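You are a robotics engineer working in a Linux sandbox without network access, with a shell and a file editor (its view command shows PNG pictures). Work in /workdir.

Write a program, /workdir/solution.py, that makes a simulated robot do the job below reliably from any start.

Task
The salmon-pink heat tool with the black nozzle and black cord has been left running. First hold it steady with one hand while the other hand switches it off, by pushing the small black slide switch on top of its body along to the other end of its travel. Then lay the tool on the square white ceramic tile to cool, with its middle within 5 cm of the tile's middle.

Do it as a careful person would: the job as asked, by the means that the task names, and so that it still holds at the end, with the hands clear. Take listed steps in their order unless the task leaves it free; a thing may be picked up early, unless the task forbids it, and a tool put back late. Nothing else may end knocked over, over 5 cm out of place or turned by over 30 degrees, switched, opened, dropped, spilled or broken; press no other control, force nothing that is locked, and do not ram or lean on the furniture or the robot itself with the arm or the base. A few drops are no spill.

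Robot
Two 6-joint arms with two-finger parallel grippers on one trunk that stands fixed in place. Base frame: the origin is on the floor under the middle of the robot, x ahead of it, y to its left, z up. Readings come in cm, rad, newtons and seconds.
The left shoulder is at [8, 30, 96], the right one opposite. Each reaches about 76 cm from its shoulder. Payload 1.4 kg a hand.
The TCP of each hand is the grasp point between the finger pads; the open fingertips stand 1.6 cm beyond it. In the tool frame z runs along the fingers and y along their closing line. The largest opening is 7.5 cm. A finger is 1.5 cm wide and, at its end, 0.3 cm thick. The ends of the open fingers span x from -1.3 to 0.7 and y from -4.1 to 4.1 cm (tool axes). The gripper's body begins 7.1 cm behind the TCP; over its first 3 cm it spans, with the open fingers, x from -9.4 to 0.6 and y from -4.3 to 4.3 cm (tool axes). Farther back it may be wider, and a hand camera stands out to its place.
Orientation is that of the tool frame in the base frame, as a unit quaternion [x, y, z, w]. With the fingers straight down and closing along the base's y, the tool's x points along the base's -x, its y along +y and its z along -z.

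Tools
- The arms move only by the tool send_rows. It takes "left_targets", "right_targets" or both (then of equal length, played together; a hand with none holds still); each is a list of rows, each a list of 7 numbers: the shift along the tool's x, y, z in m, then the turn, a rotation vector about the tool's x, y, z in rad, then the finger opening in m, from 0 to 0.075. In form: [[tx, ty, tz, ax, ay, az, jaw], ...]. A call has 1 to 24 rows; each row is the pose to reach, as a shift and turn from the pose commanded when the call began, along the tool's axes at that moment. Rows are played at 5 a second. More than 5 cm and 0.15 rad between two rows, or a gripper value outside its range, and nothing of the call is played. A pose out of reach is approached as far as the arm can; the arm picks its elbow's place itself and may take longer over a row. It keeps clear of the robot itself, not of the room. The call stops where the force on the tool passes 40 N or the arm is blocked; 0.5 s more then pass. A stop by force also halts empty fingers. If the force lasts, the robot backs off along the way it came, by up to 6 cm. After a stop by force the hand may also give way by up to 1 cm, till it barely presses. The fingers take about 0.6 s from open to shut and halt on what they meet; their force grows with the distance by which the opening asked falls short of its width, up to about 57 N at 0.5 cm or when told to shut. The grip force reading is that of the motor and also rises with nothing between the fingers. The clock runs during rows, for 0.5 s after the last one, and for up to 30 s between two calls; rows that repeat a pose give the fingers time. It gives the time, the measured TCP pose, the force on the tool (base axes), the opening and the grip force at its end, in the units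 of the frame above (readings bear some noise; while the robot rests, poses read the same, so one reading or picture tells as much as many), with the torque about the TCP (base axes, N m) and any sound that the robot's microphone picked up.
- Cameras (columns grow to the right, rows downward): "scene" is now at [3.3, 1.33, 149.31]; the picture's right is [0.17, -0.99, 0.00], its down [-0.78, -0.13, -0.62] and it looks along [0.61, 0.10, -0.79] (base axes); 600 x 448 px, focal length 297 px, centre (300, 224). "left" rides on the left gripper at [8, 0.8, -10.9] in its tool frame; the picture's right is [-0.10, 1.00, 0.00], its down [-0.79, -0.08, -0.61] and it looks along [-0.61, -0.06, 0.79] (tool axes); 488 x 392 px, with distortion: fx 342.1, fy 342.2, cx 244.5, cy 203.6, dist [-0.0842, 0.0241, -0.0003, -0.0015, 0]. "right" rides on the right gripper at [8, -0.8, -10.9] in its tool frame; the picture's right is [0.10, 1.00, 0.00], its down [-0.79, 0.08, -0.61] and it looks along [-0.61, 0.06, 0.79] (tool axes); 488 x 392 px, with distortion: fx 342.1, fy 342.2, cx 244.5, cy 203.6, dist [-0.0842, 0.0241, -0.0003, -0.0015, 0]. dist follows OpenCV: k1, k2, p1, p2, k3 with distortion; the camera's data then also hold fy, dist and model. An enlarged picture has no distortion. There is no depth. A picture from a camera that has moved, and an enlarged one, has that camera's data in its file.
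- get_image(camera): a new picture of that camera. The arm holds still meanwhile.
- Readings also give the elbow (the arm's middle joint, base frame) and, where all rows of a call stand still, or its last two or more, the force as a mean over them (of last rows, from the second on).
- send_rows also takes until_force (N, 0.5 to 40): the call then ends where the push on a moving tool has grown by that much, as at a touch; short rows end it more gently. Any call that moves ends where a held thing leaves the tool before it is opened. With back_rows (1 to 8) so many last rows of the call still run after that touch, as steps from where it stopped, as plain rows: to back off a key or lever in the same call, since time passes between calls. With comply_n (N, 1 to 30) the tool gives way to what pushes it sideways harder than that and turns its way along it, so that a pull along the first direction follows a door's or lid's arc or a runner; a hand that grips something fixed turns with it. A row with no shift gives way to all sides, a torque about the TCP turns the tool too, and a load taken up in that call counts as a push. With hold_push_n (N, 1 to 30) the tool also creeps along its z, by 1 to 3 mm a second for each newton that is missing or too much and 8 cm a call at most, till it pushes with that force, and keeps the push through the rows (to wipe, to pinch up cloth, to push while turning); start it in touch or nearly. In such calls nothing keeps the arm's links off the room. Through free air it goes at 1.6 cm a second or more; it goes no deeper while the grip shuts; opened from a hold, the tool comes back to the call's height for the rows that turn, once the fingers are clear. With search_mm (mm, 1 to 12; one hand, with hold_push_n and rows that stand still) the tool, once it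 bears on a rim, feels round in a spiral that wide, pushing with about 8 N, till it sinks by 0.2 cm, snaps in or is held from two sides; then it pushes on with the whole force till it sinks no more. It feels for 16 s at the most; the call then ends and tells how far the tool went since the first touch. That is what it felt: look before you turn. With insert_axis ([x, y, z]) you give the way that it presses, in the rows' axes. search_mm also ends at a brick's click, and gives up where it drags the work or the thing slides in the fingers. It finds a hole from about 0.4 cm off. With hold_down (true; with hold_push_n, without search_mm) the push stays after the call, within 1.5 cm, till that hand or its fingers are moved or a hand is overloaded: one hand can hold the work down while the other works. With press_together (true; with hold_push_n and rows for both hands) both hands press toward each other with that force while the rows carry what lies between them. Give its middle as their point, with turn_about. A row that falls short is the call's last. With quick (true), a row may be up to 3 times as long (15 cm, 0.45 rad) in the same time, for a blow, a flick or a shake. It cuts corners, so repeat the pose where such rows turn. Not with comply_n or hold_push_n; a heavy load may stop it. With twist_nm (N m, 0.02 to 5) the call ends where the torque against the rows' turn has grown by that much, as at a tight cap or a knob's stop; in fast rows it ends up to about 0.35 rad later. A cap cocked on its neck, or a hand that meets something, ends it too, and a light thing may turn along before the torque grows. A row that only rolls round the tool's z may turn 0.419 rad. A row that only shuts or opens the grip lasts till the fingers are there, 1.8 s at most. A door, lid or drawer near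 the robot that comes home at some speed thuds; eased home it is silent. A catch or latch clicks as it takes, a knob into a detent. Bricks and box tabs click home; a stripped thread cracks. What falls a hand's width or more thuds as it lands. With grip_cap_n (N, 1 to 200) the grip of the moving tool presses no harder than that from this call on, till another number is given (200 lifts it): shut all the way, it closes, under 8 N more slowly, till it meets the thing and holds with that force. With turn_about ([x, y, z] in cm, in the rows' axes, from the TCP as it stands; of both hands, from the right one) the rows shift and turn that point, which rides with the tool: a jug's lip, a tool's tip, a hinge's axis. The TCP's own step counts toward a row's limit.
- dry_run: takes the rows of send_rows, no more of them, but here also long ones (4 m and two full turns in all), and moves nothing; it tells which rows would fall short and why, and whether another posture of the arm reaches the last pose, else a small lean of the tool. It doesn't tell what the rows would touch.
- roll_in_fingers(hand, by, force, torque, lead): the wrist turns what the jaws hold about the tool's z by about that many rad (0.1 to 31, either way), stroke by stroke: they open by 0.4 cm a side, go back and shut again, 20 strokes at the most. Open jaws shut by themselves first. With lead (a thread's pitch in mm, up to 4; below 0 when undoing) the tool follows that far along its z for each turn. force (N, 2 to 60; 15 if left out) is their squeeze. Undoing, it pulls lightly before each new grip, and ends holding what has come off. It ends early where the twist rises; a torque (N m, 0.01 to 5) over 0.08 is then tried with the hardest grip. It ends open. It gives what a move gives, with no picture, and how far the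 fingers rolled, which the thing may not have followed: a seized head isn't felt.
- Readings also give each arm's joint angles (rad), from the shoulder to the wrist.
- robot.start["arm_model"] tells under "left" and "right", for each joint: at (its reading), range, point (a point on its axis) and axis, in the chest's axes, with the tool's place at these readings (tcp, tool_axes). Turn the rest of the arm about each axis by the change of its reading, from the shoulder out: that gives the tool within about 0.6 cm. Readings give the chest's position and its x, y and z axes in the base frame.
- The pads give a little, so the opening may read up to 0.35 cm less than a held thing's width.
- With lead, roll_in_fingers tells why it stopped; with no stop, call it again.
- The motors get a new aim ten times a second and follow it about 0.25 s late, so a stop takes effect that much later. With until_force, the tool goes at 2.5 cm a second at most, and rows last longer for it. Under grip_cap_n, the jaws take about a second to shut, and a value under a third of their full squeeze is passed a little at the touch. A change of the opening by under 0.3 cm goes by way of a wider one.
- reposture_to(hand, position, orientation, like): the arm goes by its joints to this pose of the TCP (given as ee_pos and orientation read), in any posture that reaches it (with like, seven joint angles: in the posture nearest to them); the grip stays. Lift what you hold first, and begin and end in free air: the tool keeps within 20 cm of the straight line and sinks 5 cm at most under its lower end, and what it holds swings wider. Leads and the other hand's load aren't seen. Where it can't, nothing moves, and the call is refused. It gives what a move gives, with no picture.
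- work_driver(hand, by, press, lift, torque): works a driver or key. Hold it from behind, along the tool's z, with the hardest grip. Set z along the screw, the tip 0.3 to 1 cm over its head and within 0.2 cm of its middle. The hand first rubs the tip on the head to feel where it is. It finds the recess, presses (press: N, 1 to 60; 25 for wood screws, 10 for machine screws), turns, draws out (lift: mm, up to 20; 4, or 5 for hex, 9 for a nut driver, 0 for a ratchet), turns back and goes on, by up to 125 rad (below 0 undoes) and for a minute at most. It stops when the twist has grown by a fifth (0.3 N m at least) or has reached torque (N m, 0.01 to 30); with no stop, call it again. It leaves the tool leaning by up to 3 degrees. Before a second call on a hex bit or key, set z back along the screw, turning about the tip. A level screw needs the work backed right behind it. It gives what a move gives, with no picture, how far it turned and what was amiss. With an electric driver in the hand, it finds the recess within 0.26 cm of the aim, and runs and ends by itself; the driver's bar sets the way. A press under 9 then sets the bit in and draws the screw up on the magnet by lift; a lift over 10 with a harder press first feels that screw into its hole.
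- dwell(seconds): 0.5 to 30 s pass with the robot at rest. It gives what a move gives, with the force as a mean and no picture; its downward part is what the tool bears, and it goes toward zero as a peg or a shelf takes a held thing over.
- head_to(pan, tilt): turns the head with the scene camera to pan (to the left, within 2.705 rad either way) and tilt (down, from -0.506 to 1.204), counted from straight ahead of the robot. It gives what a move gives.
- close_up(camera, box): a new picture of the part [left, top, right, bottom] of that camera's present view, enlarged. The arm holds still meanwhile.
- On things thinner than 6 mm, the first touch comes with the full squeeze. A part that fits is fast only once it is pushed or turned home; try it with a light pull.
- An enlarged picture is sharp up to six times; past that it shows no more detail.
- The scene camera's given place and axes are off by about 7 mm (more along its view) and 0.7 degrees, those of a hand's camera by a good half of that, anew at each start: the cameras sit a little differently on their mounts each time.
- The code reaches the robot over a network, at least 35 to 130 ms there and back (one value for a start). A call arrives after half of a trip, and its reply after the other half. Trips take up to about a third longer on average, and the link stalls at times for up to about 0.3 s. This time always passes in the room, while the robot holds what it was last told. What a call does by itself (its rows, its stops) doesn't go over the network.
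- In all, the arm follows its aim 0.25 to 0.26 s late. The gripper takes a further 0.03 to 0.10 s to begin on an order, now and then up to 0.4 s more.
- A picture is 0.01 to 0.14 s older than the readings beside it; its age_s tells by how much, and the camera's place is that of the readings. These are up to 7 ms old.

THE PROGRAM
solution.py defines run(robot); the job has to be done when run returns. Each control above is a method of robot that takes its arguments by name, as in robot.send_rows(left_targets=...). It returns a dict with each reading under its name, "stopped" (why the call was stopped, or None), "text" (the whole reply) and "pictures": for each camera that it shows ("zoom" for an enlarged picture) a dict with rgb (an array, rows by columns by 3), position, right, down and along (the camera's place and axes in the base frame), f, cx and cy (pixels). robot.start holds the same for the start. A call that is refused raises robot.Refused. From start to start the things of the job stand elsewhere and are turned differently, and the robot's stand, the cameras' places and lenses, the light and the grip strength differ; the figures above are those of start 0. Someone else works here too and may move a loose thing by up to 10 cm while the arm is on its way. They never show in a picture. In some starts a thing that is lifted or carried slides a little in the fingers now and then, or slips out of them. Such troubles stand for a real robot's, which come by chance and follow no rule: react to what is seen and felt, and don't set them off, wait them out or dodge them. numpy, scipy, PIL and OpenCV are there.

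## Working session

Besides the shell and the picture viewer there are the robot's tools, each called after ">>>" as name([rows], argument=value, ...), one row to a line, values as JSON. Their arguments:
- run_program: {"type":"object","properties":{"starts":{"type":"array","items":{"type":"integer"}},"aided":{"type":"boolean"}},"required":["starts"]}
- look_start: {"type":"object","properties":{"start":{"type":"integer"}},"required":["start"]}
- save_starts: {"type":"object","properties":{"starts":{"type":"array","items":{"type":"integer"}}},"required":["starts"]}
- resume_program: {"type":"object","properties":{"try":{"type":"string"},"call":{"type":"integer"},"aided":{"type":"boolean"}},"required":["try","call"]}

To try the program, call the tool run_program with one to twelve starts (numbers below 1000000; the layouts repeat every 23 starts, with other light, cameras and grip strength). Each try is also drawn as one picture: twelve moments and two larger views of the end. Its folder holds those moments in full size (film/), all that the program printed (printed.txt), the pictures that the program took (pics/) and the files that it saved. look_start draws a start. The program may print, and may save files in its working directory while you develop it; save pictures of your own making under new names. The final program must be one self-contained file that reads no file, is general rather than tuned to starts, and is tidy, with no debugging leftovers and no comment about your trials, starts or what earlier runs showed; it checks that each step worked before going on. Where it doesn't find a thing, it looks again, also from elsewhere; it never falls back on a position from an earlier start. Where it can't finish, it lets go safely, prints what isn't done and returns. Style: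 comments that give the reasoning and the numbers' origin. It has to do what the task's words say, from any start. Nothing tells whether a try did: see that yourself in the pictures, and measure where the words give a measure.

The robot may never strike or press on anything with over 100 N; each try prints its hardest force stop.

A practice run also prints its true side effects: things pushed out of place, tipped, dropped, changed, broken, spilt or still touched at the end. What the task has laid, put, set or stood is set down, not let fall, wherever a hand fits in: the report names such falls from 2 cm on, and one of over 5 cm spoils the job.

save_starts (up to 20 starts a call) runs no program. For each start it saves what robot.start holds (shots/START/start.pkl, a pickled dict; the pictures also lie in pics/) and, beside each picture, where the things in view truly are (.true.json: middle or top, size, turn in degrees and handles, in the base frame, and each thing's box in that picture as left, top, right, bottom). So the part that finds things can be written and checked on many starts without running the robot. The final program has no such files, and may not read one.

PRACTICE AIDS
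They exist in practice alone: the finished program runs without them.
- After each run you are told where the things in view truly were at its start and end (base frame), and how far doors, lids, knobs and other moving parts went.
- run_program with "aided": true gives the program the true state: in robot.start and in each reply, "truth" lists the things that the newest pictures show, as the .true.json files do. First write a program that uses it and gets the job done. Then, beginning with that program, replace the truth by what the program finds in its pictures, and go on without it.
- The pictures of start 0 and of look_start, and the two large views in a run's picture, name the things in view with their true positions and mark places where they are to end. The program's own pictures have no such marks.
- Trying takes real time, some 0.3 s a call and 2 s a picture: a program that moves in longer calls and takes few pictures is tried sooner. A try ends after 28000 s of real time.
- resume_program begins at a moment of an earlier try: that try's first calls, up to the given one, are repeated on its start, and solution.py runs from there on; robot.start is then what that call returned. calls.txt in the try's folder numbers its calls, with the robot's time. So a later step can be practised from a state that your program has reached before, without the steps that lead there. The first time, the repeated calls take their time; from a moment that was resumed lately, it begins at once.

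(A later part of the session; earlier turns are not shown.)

```bash
cd /workdir; cat src/c_arm.py; cat src/d_plan.py
```

```text
# ---------------------------------------------------------------- the arms

# Links and limits, taken from the robot's arm model. The six joints are the azimuth, the
# shoulder, the elbow's bend from straight, and the wrist's pitch, tilt and spin.
SHOULDERS = {"left": np.array([6.0, 30.0, 96.0]), "right": np.array([6.0, -30.0, 96.0])}
SHOULDER_LINK, UPPER_ARM, FOREARM, WRIST_LINK = 2.0, 26.39, 25.23, 7.4
FOREARM_KINK = 0.24
WRIST = np.array([-4.39, 0.0, -16.64])
WRIST_LIMITS = np.array([1.536, 1.536, 2.059])
DOWN = np.diag([-1.0, 1.0, -1.0, 1.0])
OPEN = 7.5
# Parked out here, the hands hide nothing of the work from the head camera.
PARK = {"left": shift(30, 44, 95) @ turn(z=0.5) @ DOWN,
        "right": shift(32, -36, 95) @ turn(z=-0.2) @ DOWN}
BARE_VIEWS = {"left": [PARK["left"]] + [shift(28, y, 93) @ DOWN for y in (30, 20, 10)],
              "right": [shift(x, y, 93) @ DOWN for x, y in ((36, -12), (28, -8), (28, 0), (32, -4))]}


def solve_arm(side, pose):
    """The joints nearest to this pose of the hand, and how much room they leave to the arm's
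    limits, in cm (0.08 rad counts as 1 cm; below 0 the pose is out of reach). It also takes
    whole arrays of poses."""
    rows = np.moveaxis(pose, (-2, -1), (0, 1))
    x, y, z = (np.tensordot(WRIST, row[:3], 1) + row[3] - shoulder
               for row, shoulder in zip(rows, SHOULDERS[side]))
    azimuth = np.arctan2(y, x)
    ahead = np.cos(azimuth) * rows[0, :3] + np.sin(azimuth) * rows[1, :3]
    across = np.cos(azimuth) * rows[1, :3] - np.sin(azimuth) * rows[0, :3]
    lean = np.arctan2(ahead[2], -rows[2, 2])
    out = np.hypot(x, y) - SHOULDER_LINK - WRIST_LINK * np.sin(lean)
    up = z + WRIST_LINK * np.cos(lean)
    slack = UPPER_ARM + FOREARM - np.hypot(out, up)
    span = UPPER_ARM + FOREARM - np.maximum(slack, 0.2)
    bend = np.arccos(np.maximum((span ** 2 - UPPER_ARM ** 2 - FOREARM ** 2)
                                / (2 * UPPER_ARM * FOREARM), -1))
    shoulder = np.arctan2(out, up) - np.arctan2(FOREARM * np.sin(bend),
                                                UPPER_ARM + FOREARM * np.cos(bend))
    wrist = np.stack([np.pi - lean - shoulder - bend - FOREARM_KINK,
                      np.arcsin(np.clip(across[2], -1, 1)), np.arctan2(-across[0], across[1])], -1)
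    room = np.minimum(slack, np.min(WRIST_LIMITS - np.abs(wrist), axis=-1) / 0.08)
    wrist = np.clip(wrist, 0.02 - WRIST_LIMITS, WRIST_LIMITS - 0.02)
    return np.concatenate([np.stack([azimuth, shoulder, bend], -1), wrist], -1), room


def hand_pose(side, joints):
    azimuth, shoulder, bend, pitch, tilt, spin = joints
    lean = np.pi - shoulder - bend - FOREARM_KINK - pitch
    out = (SHOULDER_LINK + UPPER_ARM * np.sin(shoulder) + FOREARM * np.sin(shoulder + bend)
           + WRIST_LINK * np.sin(lean))
    up = (UPPER_ARM * np.cos(shoulder) + FOREARM * np.cos(shoulder + bend)
          - WRIST_LINK * np.cos(lean))
    return (shift(*SHOULDERS[side]) @ turn(z=azimuth) @ shift(out, 0, up) @ turn(y=-lean)
            @ turn(x=tilt) @ turn(z=spin) @ DOWN @ shift(*-WRIST))


class Arm:
    """One arm. It keeps the pose last commanded, since the rows of a call count from there."""

    def __init__(self, robot, side):
        self.robot, self.side = robot, side
        self.read(robot.start)
        self.command, self.jaw = self.pose, OPEN
        self.clicked = False
        self.way_out = None
        self.camera_error = None
        self.camera_estimates = []
        self.calibrate(robot.start["pictures"][side])

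    def read(self, reply):
        self.reply = reply
        self.pose = shift(*reply[f"{self.side}_ee_pos"])
        self.pose[:3, :3] = Rotation.from_quat(reply[f"{self.side}_orientation"]).as_matrix()
        self.width = reply[f"{self.side}_width"]

    def play(self, poses):
        """Send these poses as rows. Sixteen to a call keep its whole turn small enough for
        the rotation vectors of neighbouring rows to stay within the allowed step."""
        for first in range(0, len(poses), 16):
            batch = poses[first:first + 16]
            steps = [invert(self.command) @ pose for pose in batch]
            rows = [[*map(float, step[:3, 3] / 100), *map(float, rotation_vector(step)),
                     self.jaw / 100] for step in steps]
            reply = self.robot.send_rows(**{f"{self.side}_targets": rows})
            self.read(reply)
            self.clicked |= "click" in reply["text"]
            self.command = batch[-1]
            if reply["stopped"] or "out of reach" in reply["text"]:
                self.command = self.pose
                raise Setback(f"the {self.side} arm stopped: {reply['stopped'] or 'out of reach'}")

    def follow(self, path, step):
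        """Go along path(0 to 1) by at most `step` cm a row, 0.03 rad counting as 1 cm. The last
        row is repeated, so that the arm is at rest for the readings and for a picture."""
        samples = [path(t) for t in np.linspace(0, 1, 21)]
        changes = [invert(a) @ b for a, b in zip(samples, samples[1:])]
        length = 20 * max(max(np.linalg.norm(change[:3, 3]),
                              np.linalg.norm(rotation_vector(change)) / 0.03) for change in changes)
        times = np.linspace(0, 1, int(length / step) + 2)[1:]
        self.play([path(t) for t in (*times, 1)])

    def straight(self, goal, step=1.5):
        """Move in a straight line, as far as the joints allow."""
        start = self.command
        change = invert(start) @ goal

        def path(t):
            pose = start @ shift(*t * change[:3, 3]) @ turn(*t * rotation_vector(change))
            return hand_pose(self.side, solve_arm(self.side, pose)[0])

        self.follow(path, step)

    def nudge(self, offset, step=1.0):
        self.straight(shift(*offset) @ self.command, step)

    def relax(self):
        """Ask for the pose that the hand is in, so that it presses on nothing."""
        self.straight(self.pose)

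    def settle(self, goal):
        """The soft joints stop up to 1 cm short, so what the readings miss is added on."""
        self.straight(goal)
        for _ in range(3):
            miss = goal[:3, 3] - self.pose[:3, 3]
            if np.linalg.norm(miss) < 0.35:
                break
            self.nudge(np.clip(miss, -1, 1))

    def travel(self, goal):
        """A long move through free air. It goes by the joints, so all of it is within reach,
        and the shoulder first lifts the hand to about 17 cm above the table."""
        def raised(pose):
            lift = max(TABLE_Z + 17 - pose[2, 3], 0) / 45
            return solve_arm(self.side, pose)[0] - (0, lift, 0, 0, 0, 0)

        stops = [solve_arm(self.side, self.command)[0], raised(self.command), raised(goal),
                 solve_arm(self.side, goal)[0]]
        for a, b in zip(stops, stops[1:]):
            if np.abs(b - a).max() > 0.005:
                self.follow(lambda t, a=a, b=b: hand_pose(self.side, a + t * (b - a)), 3.2)

    def lag(self, direction):
        """How far the hand trails its command along this direction."""
        return (self.command - self.pose)[:3, 3] @ direction

    def touch(self, direction, limit):
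        """Go on along this direction till the hand stops following, and tell whether it did.
        The arm gives about 2.5 N for each cm that it is held back, far less than the friction
        in its force readings, so the position is the better sense of touch. That friction
        alone holds it back by up to 1.2 cm."""
        for _ in range(int(limit / 0.5)):
            before = self.pose[:3, 3]
            self.nudge(0.5 * direction)
            if (self.pose[:3, 3] - before) @ direction < 0.2 and self.lag(direction) > 1.3:
                return True
        return False

    def fingers(self, opening):
        self.jaw = opening
        self.play([self.command] * 3)

    def park(self):
        """Leave the work by the way out that was noted for it, and go aside."""
        way_out, self.way_out = self.way_out, None
        if way_out is not None:
            self.straight(way_out)
        self.travel(PARK[self.side])
        if self.jaw != OPEN:
            self.fingers(OPEN)

    def picture(self):
        return self.robot.get_image(camera=self.side)["pictures"][self.side]

    def view(self):
        return View(self.picture(), self.pose[:3, :3] @ self.camera_error)

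    def calibrate(self, picture):
        """Take the camera's mounting error as known once two pictures agree on it."""
        error = mount_error(View(picture), self.pose)
        if error is not None:
            for earlier in self.camera_estimates:
                if np.linalg.norm(error - earlier) < 0.4:
                    self.camera_error = (error + earlier) / 2
            self.camera_estimates.append(error)

    def prepare_camera(self):
        """Show the open fingertips against the bare front of the table till the camera's
        place is known. Failing that, the given place has to do."""
        for pose in BARE_VIEWS[self.side]:
            if self.camera_error is None:
                self.travel(pose)
                self.calibrate(self.picture())
        if self.camera_error is None:
            self.camera_error = np.median(self.camera_estimates or [np.zeros(3)], axis=0)


# ---------------------------------------------------------------- grasps and pushes

# The tool is carried this high: clear of the tile and the cord, yet with little way to fall.
CARRY_HEIGHT = 2.8
# Its weight pulls the hand down by about this much.
SAG = 1.6
CORD_END, NOZZLE_END = 1, -1
# The switching hand looks from these distances, drawn back along its fingers.
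FAR_LOOK, NEAR_LOOK = 9.0, 3.5

# For keeping things apart they are covered with balls (x, y, z, radius). Those of the hand
# follow its given measures and its outline in the head camera's pictures.
FINGER_BALLS = np.array([(-0.3, 0.1, 1.0, 0.7), (-0.5, 0.3, -0.4, 0.9), (-0.9, 0.5, -2, 1.3),
                         (-0.8, 0.8, -4, 1.3), (-2.8, 0.8, -4, 1.3), (-1, 1.1, -6, 1.4),
                         (-3.5, 1.1, -6, 1.4), (-6, 1.1, -6, 1.4)])
PALM_BALLS = np.array([(x, y, -8.2, 1.7) for x in (-0.8, -3.2, -5.6, -8) for y in (-3, 0, 3)]
                      + [(-8.5, 0, -10.5, 2), (-4.4, 0, -11, 3.4), (-4.4, 0, -14, 3.4),
                         (-4.4, 0, -18, 5.5), (9, 0, -12.3, 2)]
                      + [(x, 0, -12.6, 0.9) for x in (0.5, 2.5, 4.5, 6.5)])
# Points on the shut fingertips, which are 1.5 x 0.6 cm at their end and 2.1 x 1.2 cm at 2 cm up.
TIP_POINTS = np.array([(x, side * (0.3 + 0.15 * up), 1.6 - up) for up in np.linspace(0, 2, 21)
                       for x in np.linspace(-1.05 - 0.3 * up, 0.45, 16) for side in (-1, 1)])
HAND_CAMERA = np.array([8.0, 0.0, -10.9])
TOOL_BALLS = np.array([(x, 0, 0, np.interp(x, *np.vstack([NOZZLE, BODY]).T))
                       for x in range(-10, 13)] + [(x, 0, 2.4, 0.8) for x in (1, 2)])
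HOT_AIR_BALLS = np.array([(x, 0, 0, 2.0) for x in range(-20, -10, 2)])


def hand_balls(opening):
    finger = FINGER_BALLS + (0, opening / 2, 0, 0)
    return np.vstack([finger, finger * (1, -1, 1, 1), PALM_BALLS])


def placed(poses, balls):
    """The balls at each of these poses."""
    return np.array([np.column_stack([apply(pose, balls[:, :3]), balls[:, 3]]) for pose in poses])


def gaps(sets, balls):
    """The least gap between each of these sets of balls and one other set."""
    flat = sets.reshape(-1, 4)
    nearest = (cdist(flat[:, :3], balls[:, :3]) - balls[:, 3]).min(axis=1) - flat[:, 3]
    return nearest.reshape(len(sets), -1).min(axis=1)


def tightness(room, least):
    """The cost of having this much room, in cm: none from 2.5 cm on, infinite under `least`.
    All costs of the plan are on this scale."""
    return np.where(room < least, np.inf, 1.5 * np.maximum(2.5 - room, 0))


def palm_cost(poses):
    """The cost of how near the hand's body and camera come to the tool and to the tile."""
    balls = placed(poses, PALM_BALLS)
    height = (balls[..., 2] - balls[..., 3]).min(axis=1) + RADIUS - TILE_THICKNESS
    return tightness(np.minimum(gaps(balls, TOOL_BALLS), height), 0.8)


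def grasp_pose(x, camera_end, lean, roll):
    """A hand's pose in the tool's frame: astride the barrel at x, its camera toward one end,
    leaning toward that end and rolled about the barrel. Rolled, it takes the barrel less deep,
    so that the lower finger clears the table."""
    return (turn(x=roll) @ shift(x, 0, 0.2 + 1.8 * abs(roll))
            @ turn(z=np.pi if camera_end == CORD_END else 0) @ turn(y=-lean) @ DOWN)


def list_grasps():
    """The usable grasps and their costs. Upright and near the middle is the surest."""
    choices = list(itertools.product((-1.5, 2, 6), (CORD_END, NOZZLE_END),
                                     np.radians(range(-15, 51, 5)), np.radians(range(-20, 21, 10))))
    poses = np.array([grasp_pose(*choice) for choice in choices])
    x, _, lean, roll = np.array(choices).T
    costs = palm_cost(poses) / 2 + abs(x - 2) / 3 + abs(lean - 0.2) / 0.5 + (roll / 0.25) ** 2
    return poses[costs < np.inf], costs[costs < np.inf]


def backed_off(grasp, height, aside=0.0):
    """The grasp drawn off the barrel by this height, and moved toward its camera's end."""
    outward = -grasp[:3, 2] * (0, 1, 1)
    offset = height * outward / np.linalg.norm(outward) + (aside * np.sign(grasp[0, 0]), 0, 0)
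    return shift(*offset) @ grasp


def list_pushes():
    """The usable ways to push and their costs. Each is the pose of a hand with shut fingers in
    the tool's axes. The origin is at the foot of the face with which they meet the switch."""
    poses, costs = [], []
    for bearing, lean, spin in itertools.product(range(-120, 121, 15), range(10, 61, 10),
                                                 range(-120, 121, 15)):
        pose = (turn(z=np.radians(bearing)) @ turn(y=-np.radians(lean))
                @ turn(z=np.radians(spin)) @ DOWN)
        ahead, aside, height = apply(pose, TIP_POINTS).T
        low = height < height.min() + 0.45
        # The fingers must meet the switch low, on its face. If they overhang it by more than
        # 15 degrees, they come down on its top edge and ride over it.
        if low[np.argmax(ahead - 0.27 * height)]:
            pose = shift(-ahead[low].max(), -aside[low].mean(), -height.min()) @ pose
            eye = apply(pose, HAND_CAMERA + (0, 0, -NEAR_LOOK))
            poses.append(pose)
            # Seen from less than 35 degrees up, the switch has less and less salmon around it.
            # The wider the face, the more the aim may be off.
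            costs.append(6 * max(0.57 - eye[2] / np.linalg.norm(eye), 0) + abs(lean - 35) / 25
                         + 1.7 - np.ptp(aside[low]))
    poses = np.array(poses)
    costs = np.array(costs) + palm_cost(shift(z=RADIUS) @ poses)
    return poses[costs < 3.5], costs[costs < 3.5]


def looking(push, back):
    """The pose in the tool's frame from which this push's hand looks at the switch."""
    return shift(0, 0, RADIUS + 1) @ push @ shift(z=-back)


def push_stations(push):
    """The poses in the tool's frame that bound this push: both ends of its stroke and its look."""
    return [shift(-0.7, 0, RADIUS + 1.2) @ push, shift(1.7, 0, RADIUS) @ push,
            looking(push, FAR_LOOK)]


def pair_costs(grasps, pushes):
    """For each grasp and each push, the cost of how near the two hands come to one another.
    The holding hand also has to stay out of the other's line of sight to the switch."""
    swept = []
    for push in pushes:
        sights = [np.linspace(apply(looking(push, back), HAND_CAMERA), (1.4, 0, 3), 8)
                  for back in (NEAR_LOOK, FAR_LOOK)]
        swept.append(np.vstack([*placed(push_stations(push), hand_balls(0)),
                                np.column_stack([np.vstack(sights), np.zeros(16)])]))
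    swept = np.array(swept)
    # Only a grasp behind the switch leaves room for the other hand.
    room = [gaps(swept, balls) if grasp[0, 3] > 4 else np.zeros(len(swept))
            for grasp, balls in zip(grasps, placed(grasps, hand_balls(2 * RADIUS)))]
    return 2.5 * tightness(np.array(room), 1.5)


def likeness(poses, pose):
    """How like this pose the others are: 1 for the same, a third at 2 cm or 20 degrees off."""
    change = poses - pose
    return np.exp(-np.sum(change[:, :3, :3] ** 2, axis=(1, 2)) / 0.24
                  - np.sum(change[:, :3, 3] ** 2, axis=1) / 4)


# ---------------------------------------------------------------- planning

OTHER = {"left": "right", "right": "left"}
# The cord's socket is in the wall behind the table. Some 10 cm of error here do no harm,
# as it only serves to rank places.
SOCKET = np.array([120.0, 6.0])
REGRASP_COST = 6.0


def between(start, goal, t):
    """The level pose on the way from start (t = 0) to goal (t = 1)."""
    return lying(*(1 - t) * start[:3, 3] + t * goal[:3, 3],
                 heading(start) + t * wrap(heading(goal) - heading(start)))


def way(start, goal):
    """How far the tool's ends move between two poses, roughly."""
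    return distance(start, goal) + HALF_LENGTH * abs(wrap(heading(goal) - heading(start)))


def cord_cost(place, first):
    """How ill the cord takes to this place of the tool. It springs back toward the shape it
    had at first, so it turns a tool that is let go at another angle to it; drawn taut or
    wound up it drags the tool, and swung to the left it sweeps over the papers there."""
    def cord(pose):
        end = apply(pose, (12, 0, 0))[:2]
        x, y = SOCKET - end
        # From a tool that points its cord's end at the robot, the cord curls round by the right.
        bend = (wrap(heading(first) + 1.4) - 1.4 + wrap(heading(pose) - heading(first))
                - np.arctan2(y, x))
        # The length taken up, with a bend of about 3 cm radius. The whole cord has some 88 cm.
        return end[1], bend, np.hypot(x, y) + 3 * abs(bend - np.sin(bend))

    (side_0, bend_0, length_0), (side, bend, length) = cord(first), cord(place)
    return (((bend - bend_0) / 0.7) ** 2
            + (max(length - 78, 0) / 6) ** 2 + 1.5 * max(length - max(length_0, 87), 0)
            + max(abs(bend) - max(abs(bend_0), 2.9), 0) / 0.15 + max(side - max(side_0, 12), 0) / 2)


def tile_gap(place, tile):
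    """How far the tool's side stays from the tile's edge. Its nozzle passes over the tile."""
    points = apply(invert(tile) @ place, [(x, 0, 0) for x in (-4, 0, 4, 9)])[:, :2]
    return np.linalg.norm(np.maximum(np.abs(points) - TILE_SIDE / 2, 0), axis=1).min() - RADIUS


def strain(side, places, poses, lifts=(0, CARRY_HEIGHT + SAG)):
    """For each place of the tool and each pose in its frame, the cost of the arm's reach."""
    world = np.asarray(places)[:, None] @ np.asarray(poses)
    return tightness(np.min([solve_arm(side, shift(z=z) @ world)[1] for z in lifts], axis=0), 0.4)


def wrist_sides(side, places, poses):
    """For each place and each pose in the tool's frame, how far the wrist is out to its side."""
    return np.sign(SHOULDERS[side][1]) * np.asarray(places)[:, 1] @ (poses @ (*WRIST, 1)).T


def list_places(tool, tile, first):
    """Places for the tool with their costs, and which of them are on the tile. The first one
    is where the tool lies."""
    table = [shift(x, y) @ tool @ turn(z=np.radians(yaw)) for x in range(-18, 10, 3)
             for y in range(-24, 7, 3) for yaw in range(-75, 76, 15)]
    # Past the tile the table ends, and nearer than 38 cm the hands would crowd the trunk.
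    table = [place for place in table if place[0, 3] > 38 and place[1, 3] > tile[1, 3]
             and tile_gap(place, tile) > 1 and cord_cost(place, first) < 9]
    # Where an arm's reach ends, up to 2 of the 5 cm allowed are given up toward its shoulder.
    middle = tile[:3, 3] + (0, 0, RADIUS)
    ways = [(shoulder - middle) * (1, 1, 0) for shoulder in SHOULDERS.values()]
    shorts = [np.zeros(3)] + [cm * v / np.linalg.norm(v) for cm in (1, 2) for v in ways]
    places = [tool, *table] + [lying(*middle + short, yaw) for short in shorts
                               for yaw in np.radians(range(0, 360, 10))]
    on_tile = np.arange(len(places)) > len(table)
    costs = np.array([cord_cost(place, first) + way(tool, place) / 15
                      + 2 * there * distance(place, tile) for place, there in zip(places, on_tile)])
    # Staying saves a lift, and whatever the cord could do there it has done already.
    costs[0] = -1.5
    return np.array(places), costs, on_tile


class Planner:
    """Chooses grasps, pushes and places by what the whole rest of the job costs. A grasp either
    serves the next step, or brings the tool to a place on the table from which another does.
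    Arrays of costs have a row for each place and a column for each grasp."""

    def __init__(self):
        self.grasps, costs = list_grasps()
        self.grasp_costs = {side: costs.copy() for side in OTHER}
        self.in_hot_air = gaps(placed(self.grasps, PALM_BALLS), HOT_AIR_BALLS) < 0.5
        self.pushes, self.push_costs = list_pushes()
        self.stations = np.array([push_stations(push) for push in self.pushes])
        self.pair_costs = pair_costs(self.grasps, self.pushes)
        self.first = None
        self.places = self.pick = self.bring = self.release = self.work = None

    def pushing(self, side, places):
        """For each grasp of the other hand in turn, what each push costs this hand at each of
        these places, and which pushes those are."""
        costs = self.push_costs + np.max([strain(side, places, stations, (0,))
                                          for stations in self.stations.swapaxes(0, 1)], axis=0)
        own = wrist_sides(side, places, self.stations[:, 1])
        for pairs, other in zip(self.pair_costs, wrist_sides(OTHER[side], places, self.grasps).T):
            fit = np.flatnonzero(pairs < np.inf)
            # With each wrist on its own side, the arms do not cross on their way.
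            yield np.where(own[:, fit] + other[:, None] > 6, costs[:, fit] + pairs[fit], np.inf), fit

    def update(self, tool, tile, running):
        self.first = tool if self.first is None else self.first
        self.places, costs, on_tile = list_places(tool, tile, self.first)
        halfway = [between(tool, place, 0.5) for place in self.places]
        self.pick, self.bring, self.work, arrive = {}, {}, {}, {}
        for side in OTHER:
            reach = strain(side, self.places, self.grasps)
            self.pick[side] = reach + self.grasp_costs[side]
            arrive[side] = reach + costs[:, None]
            # On the way from here the wrist may meet its stop.
            self.bring[side] = arrive[side] + strain(side, halfway, self.grasps) / 2
            self.work[side] = np.full(reach.shape, np.inf)

        def taking_anew(step):
            return REGRASP_COST + np.min([self.pick[side] + step[side].min(axis=0)
                                          for side in OTHER], axis=(0, 2))

        # What is left to do once the tool is let go at each place.
        self.release = np.where(on_tile, 0, taking_anew({side: arrive[side][on_tile]
                                                         for side in OTHER}))
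        if not running:
            return
        for side in OTHER:
            self.pick[side] += 6 * self.in_hot_air
            # What is left to do if the tool is held at each place for switching off.
            pushing = [pushes.min(axis=1, initial=np.inf)
                       for pushes, _ in self.pushing(OTHER[side], self.places[~on_tile])]
            self.work[side][~on_tile] = (np.transpose(pushing)
                                         + (self.bring[side] + self.release[:, None]).min(axis=0))
        self.release = np.where(on_tile, np.inf, taking_anew({side: arrive[side] + self.work[side]
                                                              for side in OTHER}))

    def onward(self, side):
        return self.bring[side] + np.minimum(self.work[side], self.release[:, None])

    def choose_grasp(self):
        """The hand and the number of the best grasp. Grasps like it then count as worse, so
        that a setback is not repeated the same way."""
        totals = {side: self.pick[side][0] + self.onward(side).min(axis=0) for side in OTHER}
        side = cheapest((costs.min(), side) for side, costs in totals.items())[1]
        if side is None:
            raise Setback("no grasp reaches the tool")
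        index = totals[side].argmin()
        self.grasp_costs[side] += 2 * likeness(self.grasps, self.grasps[index])
        return side, index

    def choose_place(self, side, index):
        """Where this grasp takes the tool next (None if it stays), and whether it is to be
        switched off there."""
        costs = self.onward(side)[:, index]
        best = costs.argmin()
        if costs[best] == np.inf:
            raise Setback("this grasp leads nowhere")
        return self.places[best] if best else None, self.work[side][best, index] <= self.release[best]

    def choose_push(self, side, index, tool):
        """The best push of this hand while the other holds the tool by that grasp."""
        costs, fit = list(self.pushing(side, [tool]))[index]
        if costs.min(initial=np.inf) == np.inf:
            raise Setback(f"the {side} hand does not reach the switch")
        push = self.pushes[fit[costs.argmin()]]
        self.push_costs += 2 * likeness(self.pushes, push)
        return push
```

```bash
cd /workdir; cat src/e_job.py; cat dev/hook.py; cat dev/build.sh; cat dev/show.sh
```

```text
# ---------------------------------------------------------------- the job

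UP = np.array([0.0, 0.0, 1.0])
# The barrel is 4.5 to 4.8 cm thick where it is taken, and the pads give up to 0.35 cm.
HELD_WIDTH = (4.1, 5.2)
SWITCH_MIDWAY = (SWITCH_ON + SWITCH_OFF) / 2
# The task allows 5 cm; the rest is left for the error of measuring.
ON_TILE = 3.5


class Job:
    """Poses from the head camera are kept in the frame of the arms' readings."""

    def __init__(self, robot):
        self.robot = robot
        self.arms = {side: Arm(robot, side) for side in SHOULDERS}
        self.planner = Planner()
        self.running = True
        self.tool = self.tile = None
        self.scene = None
        self.scene_error = np.zeros(3)
        # The arm whose fingers are around the tool, its grasp, and whether it bears the tool.
        self.carrier = self.grasp = None
        self.lifted = False
        # Whether the tool got to where it lies by being set down, not by slipping.
        self.laid = False

    # ------------------------------------------------------------ looking with the head

    def enlarged(self, pose, radius):
        """A new, enlarged view from the head camera of what lies within `radius` of a pose."""
        middle = pose[:3, 3]
        half = radius * self.scene.f / self.scene.local(middle)[2] * np.array([4 / 3, 1])
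        size = np.array([self.scene.width, self.scene.height])
        centre = np.clip(self.scene.project(middle), half, size - half)
        box = [int(value) for value in (*centre - half, *centre + half)]
        return View(self.robot.close_up(camera="scene", box=box)["pictures"]["zoom"],
                    self.scene_error)

    def overviews(self):
        """Views of the table from ever other places, each with a way to look closer."""
        for pan, tilt in ((0.05, 0.9), (0.4, 0.8), (-0.3, 1.0)):
            self.robot.head_to(pan=pan, tilt=tilt)
            picture = self.robot.get_image(camera="scene")["pictures"]["scene"]
            self.scene = View(picture, self.scene_error)
            yield self.scene, self.enlarged
        arm = self.arms["left"]
        arm.prepare_camera()
        for x, y, yaw in ((36, 16, -0.4), (40, 2, -0.6), (40, 26, 0)):
            arm.travel(shift(x, y, TABLE_Z + 26) @ turn(z=yaw) @ turn(y=-0.25) @ DOWN)
            view = arm.view()
            yield view, lambda pose, radius, view=view: view

    def survey(self):
        """Find the tool and the tile anew."""
        tool = tile = None
        for view, closer in self.overviews():
            for guess in search_tool(view) if tool is None else ():
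                close = closer(guess, 14)
                tool = locate_tool(close, guess, 0.5)
                if tool is not None:
                    eye = close.origin
                    switch = find_switch(close, tool)
                    self.running |= switch is not None and switch[0] < SWITCH_MIDWAY - 0.15
                    break
            # The tool may hide so much of the tile that only an enlarged picture shows it.
            for guess in (find_tile(view, self.tile), self.tile):
                if tile is None and guess is not None:
                    tile = find_tile(closer(guess, 18), self.tile)
            if tool is not None and tile is not None:
                # The height of what the tool lies on fixes its distance better than its size.
                rest = TABLE_Z + RADIUS + TILE_THICKNESS * (distance(tool, tile) < TILE_SIDE / 2)
                ray = tool[:3, 3] - eye
                self.tool = lying(*eye + ray * (rest - eye[2]) / ray[2], heading(tool))
                self.tile = tile
                return
        raise Setback(f"the {'heat tool' if tool is None else 'tile'} is nowhere to be seen")

    # ------------------------------------------------------------ taking and carrying

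    def take(self, arm, grasp):
        """Close in on the tool by the hand's own camera, and grip it."""
        arm.prepare_camera()
        # From here the fingertips clear the switch by 2 cm and the whole barrel is in view.
        arm.travel(self.tool @ backed_off(grasp, 6.8, 4))
        tool = locate_tool(arm.view(), self.tool, 1.5)
        if tool is None or way(self.tool, tool) > 4.5:
            raise Setback("the tool is no longer where it was")
        tool = levelled(tool, grasp[0, 3])
        # Up to about 2.5 cm, the difference is the head camera's error, which the tile shares.
        if distance(tool, self.tool) < 2.5:
            error = (tool - self.tool)[:3, 3] * (1, 1, 0)
            self.scene_error += error
            self.tile = shift(*error) @ self.tile
        if strain(arm.side, [tool], [grasp]) == np.inf:
            raise Setback("the tool lies too far off for this grasp")
        # The hand's angle reads up to 6 degrees wrong, which costs 1 mm for each cm it goes
        # blind. So it looks again with the fingertips level with the barrel's top.
        self.carrier, self.grasp = arm, grasp
        arm.straight(tool @ backed_off(grasp, 3.5, 1))
        view = arm.view()
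        closer = fit_tool(view, tool, 0.8, reach=1.5, yaw_spread=0.04)
        tool = tool if closer is None else levelled(closer, grasp[0, 3])
        if mismatch(view, tool) > 0.2:
            raise Setback("the tool is no longer between the fingers")
        arm.settle(tool @ grasp)
        if np.linalg.norm((arm.pose - tool @ grasp)[:3, 3]) > 1.0:
            raise Setback("the fingers did not get down around the barrel")
        arm.fingers(0)
        self.tool = tool
        self.check_hold()

    def holds(self):
        return self.carrier.jaw == 0 and HELD_WIDTH[0] < self.carrier.width < HELD_WIDTH[1]

    def check_hold(self):
        if not self.holds():
            raise Setback(f"the fingers are {self.carrier.width} cm apart, not on the barrel")

    def carry(self, goal):
        """Lift the tool and bring it over the goal. The arm's sag changes along the way, so
        it goes in legs of about 9 cm and corrects its height after each."""
        arm, start = self.carrier, self.tool
        sag = arm.command[2, 3] - arm.pose[2, 3] if self.lifted else SAG
        self.lifted, self.laid = True, False
        for t in np.linspace(0, 1, int(way(start, goal) / 9) + 2):
            self.tool = between(start, goal, t)
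            target = shift(z=CARRY_HEIGHT) @ self.tool @ self.grasp
            arm.straight(shift(z=sag) @ target)
            self.check_hold()
            sag = np.clip(sag + 0.7 * (target[2, 3] - arm.pose[2, 3]), 0, 2 * SAG)

    def set_down(self):
        """Lower the tool till what is beneath bears it."""
        arm = self.carrier
        goal = self.tool @ self.grasp
        # Half of the level miss goes with the sag, once the table takes the weight.
        arm.nudge((*(goal - arm.pose)[:2, 3] / 2, (goal - arm.command)[2, 3]), step=0.6)
        if not arm.touch(-UP, 5):
            raise Setback("nothing bears the tool")
        self.lifted = False
        self.tool = levelled(arm.pose @ invert(self.grasp), self.grasp[0, 3])
        self.check_hold()
        self.laid = True

    def move_on(self, number):
        """Bring the held tool to its next place, and tell whether it is to be switched off there.
        The tile is looked for before and after the carry, since someone may have moved it."""
        switching = False
        for _ in range(4):
            tile = find_tile(self.enlarged(self.tile, 22), self.tile)
            if self.lifted and (tile is None or distance(tile, self.tile) < 2):
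                break
            self.tile = self.tile if tile is None else tile
            self.planner.update(self.tool, self.tile, self.running)
            place, switching = self.planner.choose_place(self.carrier.side, number)
            if place is None:
                break
            self.carry(place)
        if self.lifted:
            self.set_down()
        return switching

    def clear_hands(self):
        """Set down what is held, let go and park both hands."""
        for arm in self.arms.values():
            if arm is not self.carrier:
                arm.park()
        if self.carrier is not None:
            arm = self.carrier
            if self.lifted and arm.width > 1:
                self.set_down()
            # With the pressure taken off first, the hand stays put as the fingers open.
            arm.relax()
            arm.fingers(OPEN)
            self.carrier, self.lifted = None, False
            arm.way_out = arm.command @ invert(self.grasp) @ backed_off(self.grasp, 7.5, 1)
            arm.park()

    # ------------------------------------------------------------ the switch

    def switch_off(self, number):
        """With one hand holding the tool down, slide the switch with the other."""
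        self.carrier.nudge(-1.2 * UP)
        arm = self.arms[OTHER[self.carrier.side]]
        arm.prepare_camera()
        arm.fingers(0)
        push = self.planner.choose_push(arm.side, number, self.tool)
        far = self.tool @ looking(push, FAR_LOOK)
        arm.travel(far)
        arm.way_out = far
        tool = locate_tool(arm.view(), self.tool, 2)
        if tool is None:
            raise Setback(f"the {arm.side} hand does not see the tool")
        tool, switch = self.look_at_switch(arm, tool, push)
        for _ in range(3):
            self.check_hold()
            if switch is None:
                raise Setback("the switch is hidden")
            arm.clicked = False
            track = self.land_fingertips(arm, tool, switch, push)
            if track is not None:
                self.slide_fingertips(arm, track, tool @ push, push)
            tool, switch = self.look_at_switch(arm, tool, push)
            if arm.clicked if switch is None else switch[0] > SWITCH_MIDWAY + 0.1:
                self.running = False
                arm.park()
                return
        raise Setback("the switch did not move")

    @staticmethod
    def look_at_switch(arm, tool, push):
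        arm.straight(levelled(tool) @ looking(push, NEAR_LOOK))
        view = arm.view()
        tool = locate_tool(view, tool, 2)
        if tool is None:
            raise Setback(f"the {arm.side} hand lost sight of the tool")
        return levelled(tool), find_switch(view, tool)

    @staticmethod
    def land_fingertips(arm, tool, switch, push):
        """Set the fingertips on the barrel 1.1 cm before the switch. Return the tool's pose,
        rolled till the switch is on top, or None with the fingertips lifted again."""
        place, roll = switch
        spot = np.array([place + SWITCH_BOX[0][0] - 1.1, 0, RADIUS])
        track = tool @ turn(x=roll)
        outward = track[:3, 2]
        aim = track @ shift(*spot) @ shift(z=1.4) @ turn(x=-roll) @ push
        for _ in range(3):
            arm.settle(aim)
            arm.nudge(-1.5 * outward, step=0.5)
            touched = arm.touch(-outward, 4.5)
            view = arm.view()
            seen = fit_tool(view, tool, 2, reach=1.5)
            track = track if seen is None else levelled(seen) @ turn(x=roll)
            # One picture is unsure about distance. But the fingertips lie on the barrel now,
            # just where the line of sight through them meets it.
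            tip = (arm.pose @ invert(push))[:3, 3]
            sight = apply(invert(track), np.linspace(view.origin, 2 * tip - view.origin, 1000))
            landed = sight[np.maximum(np.hypot(*sight[:, 1:].T), RADIUS).argmin()]
            miss = (spot - landed) * (1, 1, 0)
            # With 0.4 cm to one side, half of the switch's face is still met.
            if touched and abs(miss[1]) < 0.4 and miss[0] > -0.9:
                return shift(*tip - apply(track, landed)) @ track
            arm.relax()
            arm.nudge(3 * outward)
            aim = shift(*track[:3, :3] @ np.clip(miss, -1.2, 1.2)) @ aim
        return None

    def slide_fingertips(self, arm, track, attitude, push):
        """Slide the fingertips toward the cord till the switch clicks, and lift them. Riding on
        the barrel, they cannot pass over the switch, which is only 0.6 cm high."""
        along, across, outward = track[:3, :3].T
        self.carrier.read(arm.reply)
        held_at = self.carrier.pose
        for _ in range(20):
            # The holding hand gives a little, and the tool with it.
            self.carrier.read(arm.reply)
            now = shift(*(self.carrier.pose - held_at)[:3, 3]) @ track
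            x, y, _ = (invert(now) @ arm.pose @ invert(push))[:3, 3]
            # Where the arm is softest, 5.5 cm of lag are 7 N; 3 N go into friction alone.
            if arm.clicked or x > SWITCH_OFF + 0.4 or arm.lag(along) > 5.5:
                break
            # The wrist bends by several degrees under the push. Taking that back keeps the
            # hands apart.
            arm.straight(shift(*0.5 * along - np.clip(0.6 * y, -0.3, 0.3) * across) @ arm.command
                         @ turn(*0.6 * rotation_vector(invert(arm.pose) @ attitude)))
        arm.nudge(0.3 * along)
        # More up than back, or fingertips that lie on the switch might drag it along.
        arm.relax()
        arm.nudge(3 * outward - 0.8 * along)

    # ------------------------------------------------------------ one round

    def advance(self):
        """Look at the table and do what one grasp can do. Tell whether all was done already."""
        self.survey()
        if self.laid and not self.running and distance(self.tool, self.tile) < ON_TILE:
            return True
        self.planner.update(self.tool, self.tile, self.running)
        side, number = self.planner.choose_grasp()
        print(f"The {side} hand takes the tool.")
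        self.take(self.arms[side], self.planner.grasps[number])
        if self.move_on(number):
            self.switch_off(number)
            print("The tool is switched off.")
            self.move_on(number)
        return False


def run(robot):
    job = Job(robot)
    # Three rounds do the job: bring the tool within reach, switch it off and lay it down,
    # check. The others are for setbacks.
    for _ in range(12):
        try:
            job.clear_hands()
            if job.advance():
                print("Done: the heat tool is off and lies on the tile.")
                return
        except (Setback, robot.Refused) as trouble:
            print(f"Setback: {trouble}.")
    try:
        job.clear_hands()
    except (Setback, robot.Refused) as trouble:
        print(f"The hands are not clear: {trouble}.")
    print("Not done: the heat tool is " + ("still running." if job.running else
                                           "off, but was not seen lying on the tile."))


# ======== development only
import pickle as _pk
_LOG=[]; _ST={'truth':None,'t':0}
def _f(P): return 'None' if P is None else f"({P[0,3]:.1f},{P[1,3]:.1f},{P[2,3]:.1f} y{np.degrees(heading(P)):.0f} t{np.degrees(np.arcsin(P[2,0])):.0f})"
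def _tr():
    o=''
    for t in _ST['truth'] or []:
        if t['name']=='craft heat tool': o+=f" T{t['centre']} y{t['yaw']} t{t['tilt']}"
        if t['name']=='heat tool switch': o+=f" sw{t['now']}"
    return o
def _d(*a): _LOG.append(f"{_ST['t']:.0f}s "+' '.join(map(str,a)))
class _R:
    def __init__(s,r): s.r=r; s.start=r.start; s.Refused=r.Refused; s.n=0
    def __getattr__(s,name):
        def call(**k):
            r=getattr(s.r,name)(**k); s.n+=1; _ST['t']=r.get('time_s',_ST['t'])
            if r.get('truth'): _ST['truth']=r['truth']
            if r.get('stopped') or 'heard' in r['text'] or 'reach' in r['text']: _d(s.n,name,r.get('stopped'),[l for l in r['text'].split('\n') if 'heard' in l or 'reach' in l])
            if r.get('pictures'): _d('pic',s.n,list(r['pictures']),_tr())
            return r
        return call
def _wrap(owner,name,show):
    f=owner[name] if isinstance(owner,dict) else getattr(owner,name)
    def g(*a,**k):
        try: r=f(*a,**k)
        except Setback as e:
            _d(name,'SETBACK',e); raise
        _d(name,show(a,r)); return r
    if isinstance(owner,dict): owner[name]=g
    else: setattr(owner,name,staticmethod(g) if isinstance(owner.__dict__[name],staticmethod) else g)
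_G=globals()
_wrap(_G,'locate_tool',lambda a,r:_f(r)+('' if r is None else ' mm%.3f'%mismatch(a[0],r)))
_wrap(_G,'find_switch',lambda a,r:r and (round(r[0],2),round(np.degrees(r[1]))))
_wrap(_G,'find_tile',lambda a,r:_f(r))
_wrap(_G,'mount_error',lambda a,r:None if r is None else r.round(2))
def _fg(g):
    R=g[:3,:3]; roll=np.degrees(np.arctan(R[2,1]/R[1,1])); end='C' if g[0,0]>0 else 'N'
    return f"[{end} x{g[0,3]:.0f} l{np.degrees(np.arcsin(-R[0,2]*np.sign(g[0,0]))):.0f} r{roll:.0f}]"
def _fq(q):
    b=np.arctan2(q[1,2],q[0,2]); l=np.arccos(-q[2,2]); r=turn(y=l)@turn(z=-b)@q@DOWN
    return f"<b{np.degrees(b):.0f} l{np.degrees(l):.0f} s{np.degrees(heading(r)):.0f}>"
_wrap(Planner,'choose_grasp',lambda a,r:r[0]+_fg(a[0].grasps[r[1]]))
_wrap(Planner,'choose_place',lambda a,r:(_f(r[0]),bool(r[1])))
_wrap(Planner,'choose_push',lambda a,r:_fq(r))
_wrap(Arm,'straight',lambda a,r:f"{a[0].side} at{a[0].pose[:3,3].round(1)} err{(a[0].pose-a[0].command)[:3,3].round(1)} {np.degrees(np.linalg.norm(rotation_vector(invert(a[0].pose)@a[0].command))):.0f}deg w{a[0].width}")
_wrap(Job,'land_fingertips',lambda a,r:_f(r)+('' if r is None else ' tip%s'%(invert(r)@a[0].pose@invert(a[3]))[:3,3].round(2)))
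for _n in('take','carry','set_down','switch_off','move_on','survey','clear_hands'): _wrap(Job,_n,lambda a,r:'ok '+_f(a[0].tool))
def _peek(arm,tag):
    if 'truth' in arm.robot.start:
        _d('peek',tag); arm.robot.close_up(camera='scene',box=[200,130,400,280])
_fing=Arm.fingers
def _fingers(s,o):
    held=s.jaw==0 and s.width>2
    if held: _peek(s,'before open')
    _fing(s,o)
    if held: _peek(s,'after open')
Arm.fingers=_fingers
_run=run
def run(robot):
    try: _run(_R(robot))
    finally: open('debug.txt','w').write('\n'.join(_LOG)+'\n')
#!/bin/sh
cd /workdir
cat src/a_head.py src/b_vision.py src/c_arm.py src/d_plan.py src/e_job.py > solution.py
[ "$1" = dev ] && cat dev/hook.py >> solution.py
python3 -m py_compile solution.py && wc -l solution.py
#!/bin/sh
# brief log of a run folder
grep -v "straight \|^[0-9]*s pic\|find_tile\|mount\|peek\|clear_hands\|move_on ok\|carry ok" $1/debug.txt | cut -c1-150
```

```bash
cd /workdir/dev; ls; cat k5.py; cat k3.py; cat k4.py; cat tp.py
```

```text
base.py
build.sh
e1.py
e2.py
e3.py
e4.py
h1.py
h2.py
h3.py
h4.py
h5.py
h6.py
h7.py
h8.py
hook.py
k1.py
k2.pkl
k2.py
k3.py
k4.py
k5.py
logs.pkl
m.png
m0.png
m1.png
m2.png
m3.png
mont.py
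r_old.pkl
show.sh
t1.py
t2.py
t3.py
t4.py
t5.py
t6.py
t7.py
t8.py
t9.py
tp.py
tv.py
tv2.py
tv3.py
tv4.py
# regression of locate_tool / find_switch / search_tool on saved pictures: python3 k5.py SRC_DIR out.pkl
import sys,glob,json,re,pickle,time
SRC=sys.argv[1]
exec(''.join(open(SRC+'/'+f).read() for f in('a_head.py','b_vision.py')))
from multiprocessing import Pool
cv2.setNumThreads(1)
def load(f):
    p=json.load(open(f[:-4]+'.json')); p['rgb']=cv2.imread(f)[:,:,::-1].copy(); return p
items=[]
for d in sorted(glob.glob('../runs/01[1345]_start*')+glob.glob('../runs/00[678]_start*')):
    try: L=open(d+'/debug.txt').read().split('\n')
    except OSError: continue
    fs=[f for f in sorted(glob.glob(d+'/pics/*.png')) if '/000_' not in f]
    idx=[i for i,l in enumerate(L) if re.match(r'\d+s pic ',l)]
    if len(fs)!=len(idx): print('skip',d,len(fs),len(idx)); continue
    n=0
    for f,i in zip(fs,idx):
        m=re.search(r'T\[(.*?)\] y(\S+) t(\S+)(?: sw(\S+))?',L[i])
        if not m or 'mount' in L[i+1] or 'scene' in f: continue
        if 'zoom' in f and 'locate_tool' not in L[i+1]: continue
        n+=1
        if n>24: break
        items.append((f,[float(a) for a in m[1].split(',')],float(m[2]),m[4] and float(m[4])))
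def one(it):
    f,c,yaw,sw=it; v=View(load(f)); rng=np.random.default_rng(abs(hash(tuple(c)))%1000)
    G=lying(*(np.array(c)+rng.normal(0,0.7,3)*(1,1,0)),np.radians(yaw+rng.normal(0,2)))
    T=locate_tool(v,G,0.5 if 'zoom' in f else 2)
    return f,c,yaw,sw,T,None if T is None else mismatch(v,T),None if T is None else find_switch(v,T)
def two(i):
    th=[t for t in json.load(open(f'../shots/{i}/pics/000_scene.true.json'))['things'] if t['name']=='craft heat tool']
    v=View(load(f'../shots/{i}/pics/000_scene.png')); r=search_tool(v); k=find_tile(v,None)
    return i,[(round(float(np.hypot(*(p[:2,3]-th[0]['centre'][:2]))),1),round(np.degrees(wrap(heading(p)-np.radians(th[0]['yaw']))))) for p in r],k is not None
if __name__=='__main__':
    t=time.time()
    with Pool(2) as p: R=p.map(one,items,4); S=p.map(two,range(23))
    pickle.dump(R,open(sys.argv[2],'wb')); print(len(R),round(time.time()-t),'s')
    for kind in('zoom','left','right'):
        X=[r for r in R if kind in r[0]]; ok=[r for r in X if r[4] is not None]
        e=np.array([np.degrees(wrap(heading(r[4])-np.radians(r[2]))) for r in ok]); dz=np.array([r[4][2,3]-r[1][2] for r in ok])
        on=[r[6][0] for r in ok if r[6] and r[3] is not None and r[3]>0.8]; off=[r[6][0] for r in ok if r[6] and r[3] is not None and r[3]<0.1]
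        print(kind,len(X),'None',len(X)-len(ok),'mm',np.percentile([r[5] for r in ok],[50,90,100]).round(3),'yaw',np.percentile(abs(e),[50,90,100]).round(1),'dz',np.percentile(dz,[5,50,95]).round(1),'on',np.percentile(on,[0,5,50,95,100]).round(2),'off',np.percentile(off,[0,5,50,95,100]).round(2),'noswitch',sum(r[6] is None for r in ok))
    print([r[0][8:] for r in R if r[4] is None]); print(S)
from h4 import *
from mont import mont
def draw(p,v,T,tag=''):
    im=cv2.resize(p['rgb'][:,:,::-1].copy(),None,fx=2,fy=2,interpolation=cv2.INTER_CUBIC)
    if T is not None:
        pts,n,k=expected_edges(v,T); px=v.project(apply(T,pts)); size=np.maximum(v.local(apply(T,pts))[:,2],1)/v.f
        f,ok=find_edges(v,px,n,k,max(0.25/np.median(size),3))
        for a,b,c,d in zip(px,n,f,ok):
            cv2.circle(im,tuple((a*2+.5).astype(int)),1,(0,255,0) if d else (0,255,255),-1)
            if d: cv2.circle(im,tuple(((a+b*c)*2+.5).astype(int)),1,(255,0,0),-1)
    cv2.putText(im,tag,(4,20),0,0.7,(255,255,255),2); return im
if __name__=='__main__':
  ims=[]
  for f,g in(('015_start11/pics/016',(60.7,10.3,78.4,132)),('015_start11/pics/133',(61.5,5.4,78.4,139)),('015_start14/pics/015',(46.5,14.7,78.4,166))):
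    p=load(f'../runs/{f}_left.png'); v=View(p); G=lying(*g[:3],np.radians(g[3])); best=None
    for a,b in itertools.product((0,-2.5,2.5),(0,-2.5,2.5)):
        T=fit_tool(v,G@shift(a,b),1.5)
        print(f,a,b,None if T is None else (T[:3,3].round(1),round(np.degrees(heading(T))),round(np.degrees(np.arcsin(T[2,0]))),round(mismatch(v,T),3)))
        if T is not None and(best is None or mismatch(v,T)<mismatch(v,best)): best=T
    ims+=[draw(p,v,G if best is None else best,f)[:500,200:800],np.dstack([cv2.resize((v.salmon*255).astype(np.uint8),None,fx=2,fy=2)]*3)[:500,200:800]]
  mont(ims[::2]+ims[1::2],'m.png',3,600,500)
from k3 import *
import inspect,re
src=open('../src/b_vision.py').read(); f=src[src.index('def fit_tool'):src.index('def barrel_mask')]
f=f.replace("        if valid.sum() < 20:\n","        LOG.append((search,int(valid.sum()),change.round(2).tolist()))\n        if valid.sum() < 20:\n            LOG.append(upright(moved(change)))\n").replace("    if np.sum(agree & in_sight) <","    LOG.append((int(np.sum(agree & in_sight)),int(in_sight.sum())));LOG.append(upright(moved(change)))\n    if np.sum(agree & in_sight) <")
LOG=[]; exec(f,globals())
ims=[]
for f,g in(('015_start11/pics/016',(60.7,10.3,78.4,132)),('015_start11/pics/133',(61.5,5.4,78.4,139)),('015_start14/pics/015',(46.5,14.7,78.4,166))):
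    p=load(f'../runs/{f}_left.png'); v=View(p); G=lying(*g[:3],np.radians(g[3]))
    LOG.clear(); fit_tool(v,G,1.5); print(f,*LOG[:-1],sep='\n')
    print('table redness',np.median(v.redness[v.value>0.8*v.table_value]),v.table_value)
    ims+=[draw(p,v,LOG[-1],f)[:500,200:800],cv2.applyColorMap(cv2.resize(np.clip((v.redness+.1)*300,0,255).astype(np.uint8),None,fx=2,fy=2),cv2.COLORMAP_JET)[:500,200:800]]
mont(ims[::2]+ims[1::2],'m.png',3,600,500)
import sys,glob,pickle,json,time
t0=time.time()
exec(''.join(open('../src/'+f).read() for f in('a_head.py','b_vision.py','c_arm.py','d_plan.py')))
def thing(tr,name):
    for t in tr or []:
        if t['name']==name: return t
def TT(t): return lying(*t['centre'],np.radians(t['yaw']))
def fp(P): return 'stay' if P is None else f"({P[0,3]:.0f},{P[1,3]:.0f},{np.degrees(heading(P)):.0f})"
def fg(g):
    R=g[:3,:3]; roll=np.degrees(np.arctan(R[2,1]/R[1,1])); end='C' if g[0,0]>0 else 'N'
    return f"[{end} x{g[0,3]:.0f} l{np.degrees(np.arcsin(-R[0,2]*np.sign(g[0,0]))):.0f} r{roll:.0f}]"
def fq(q):
    b=np.arctan2(q[1,2],q[0,2]); l=np.arccos(-q[2,2]); r=turn(y=l)@turn(z=-b)@q@DOWN
    return f"<b{np.degrees(b):.0f} l{np.degrees(l):.0f} s{np.degrees(heading(r)):.0f}>"
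LAY=[]
for i in range(23):
    th=json.load(open(f'../shots/{i}/pics/000_scene.true.json'))['things']; k=thing(th,'drying tile')
    LAY.append((TT(thing(th,'craft heat tool')),lying(*k['top'],np.radians(k['yaw']))))
import copy
P0=Planner()
def world_balls(side,pose,opening):
    j=solve_arm(side,pose)[0]; pose=hand_pose(side,j)
    F=pose@shift(*WRIST)@invert(turn(x=j[4])@turn(z=j[5])@DOWN)
    hb=hand_balls(opening).copy(); hb[hb[:,3]==5.5,3]=4.5
    return np.vstack([placed([pose],hb)[0],placed([F],np.array([(4,0,0,3.6),(7.5,0,0,3.6),(0,0,7.4,4.5),(0,0,12,4.5)]))[0]])
def sweep(T,side,G,Q):
    o=OTHER[side]; H=world_balls(side,T@G,4.8)
    st=[gaps(world_balls(o,T@s,0)[None],H)[0] for s in push_stations(Q)]
    def raised(pose): return solve_arm(o,pose)[0]-(0,max(TABLE_Z+17-pose[2,3],0)/45,0,0,0,0)
    E=T@looking(Q,FAR_LOOK); stops=[raised(PARK[o]),raised(E),solve_arm(o,E)[0]]
    tr=[min(gaps(world_balls(o,hand_pose(o,a+t*(b-a)),0)[None],H)[0] for t in np.linspace(0,1,30)) for a,b in zip(stops,stops[1:])]
    return min(st),min(tr)
def chain(T,K):
    out=fp(T)+' tile'+fp(K); running=True; log=[]; p=copy.deepcopy(P0)
    for n in range(4):
        p.update(T,K,running)
        try: side,g=p.choose_grasp()
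        except Setback: return out+' FAIL',None
        G=p.grasps[g]
        out+=f" | {side[0]}{fg(G)} s{strain(side,[T],[G])[0,0]:.1f}"
        N,sw=p.choose_place(side,g)
        if sw:
            T=T if N is None else N
            cs,fit=list(p.pushing(OTHER[side],[T]))[g]; q=fit[cs.argmin()]; Q=p.pushes[q]
            out+=f" W{fp(N)} {fq(Q)} gap{2.5-p.pair_costs[g,q]/3.75:.1f}/%.1f/%.1f"%sweep(T,side,G,Q)+f" s{cs.min()-p.pair_costs[g,q]-p.push_costs[q]:.1f} c{p.push_costs[q]:.1f}"
            log.append((T,side,g,q))
            running=False; p.update(T,K,running); N,sw=p.choose_place(side,g)
        T=T if N is None else N
        out+=f" ->{fp(N)} s{strain(side,[T],[G])[0,0]:.1f} cord{cord_cost(T,p.first):.1f}"
        if distance(T,K)<2.5: return out+f' off{distance(T,K):.0f}',log
    return out+' LOOP',None
if __name__=='__main__':
    print(len(P0.grasps),len(P0.pushes),np.isfinite(P0.pair_costs).any(1).sum(),time.time()-t0)
    for i,(T,K) in enumerate(LAY):
        if sys.argv[1:] and str(i) not in sys.argv[1:]: continue
        t0=time.time(); o,l=chain(T,K); print(i,o,round(time.time()-t0,1),flush=True)
```

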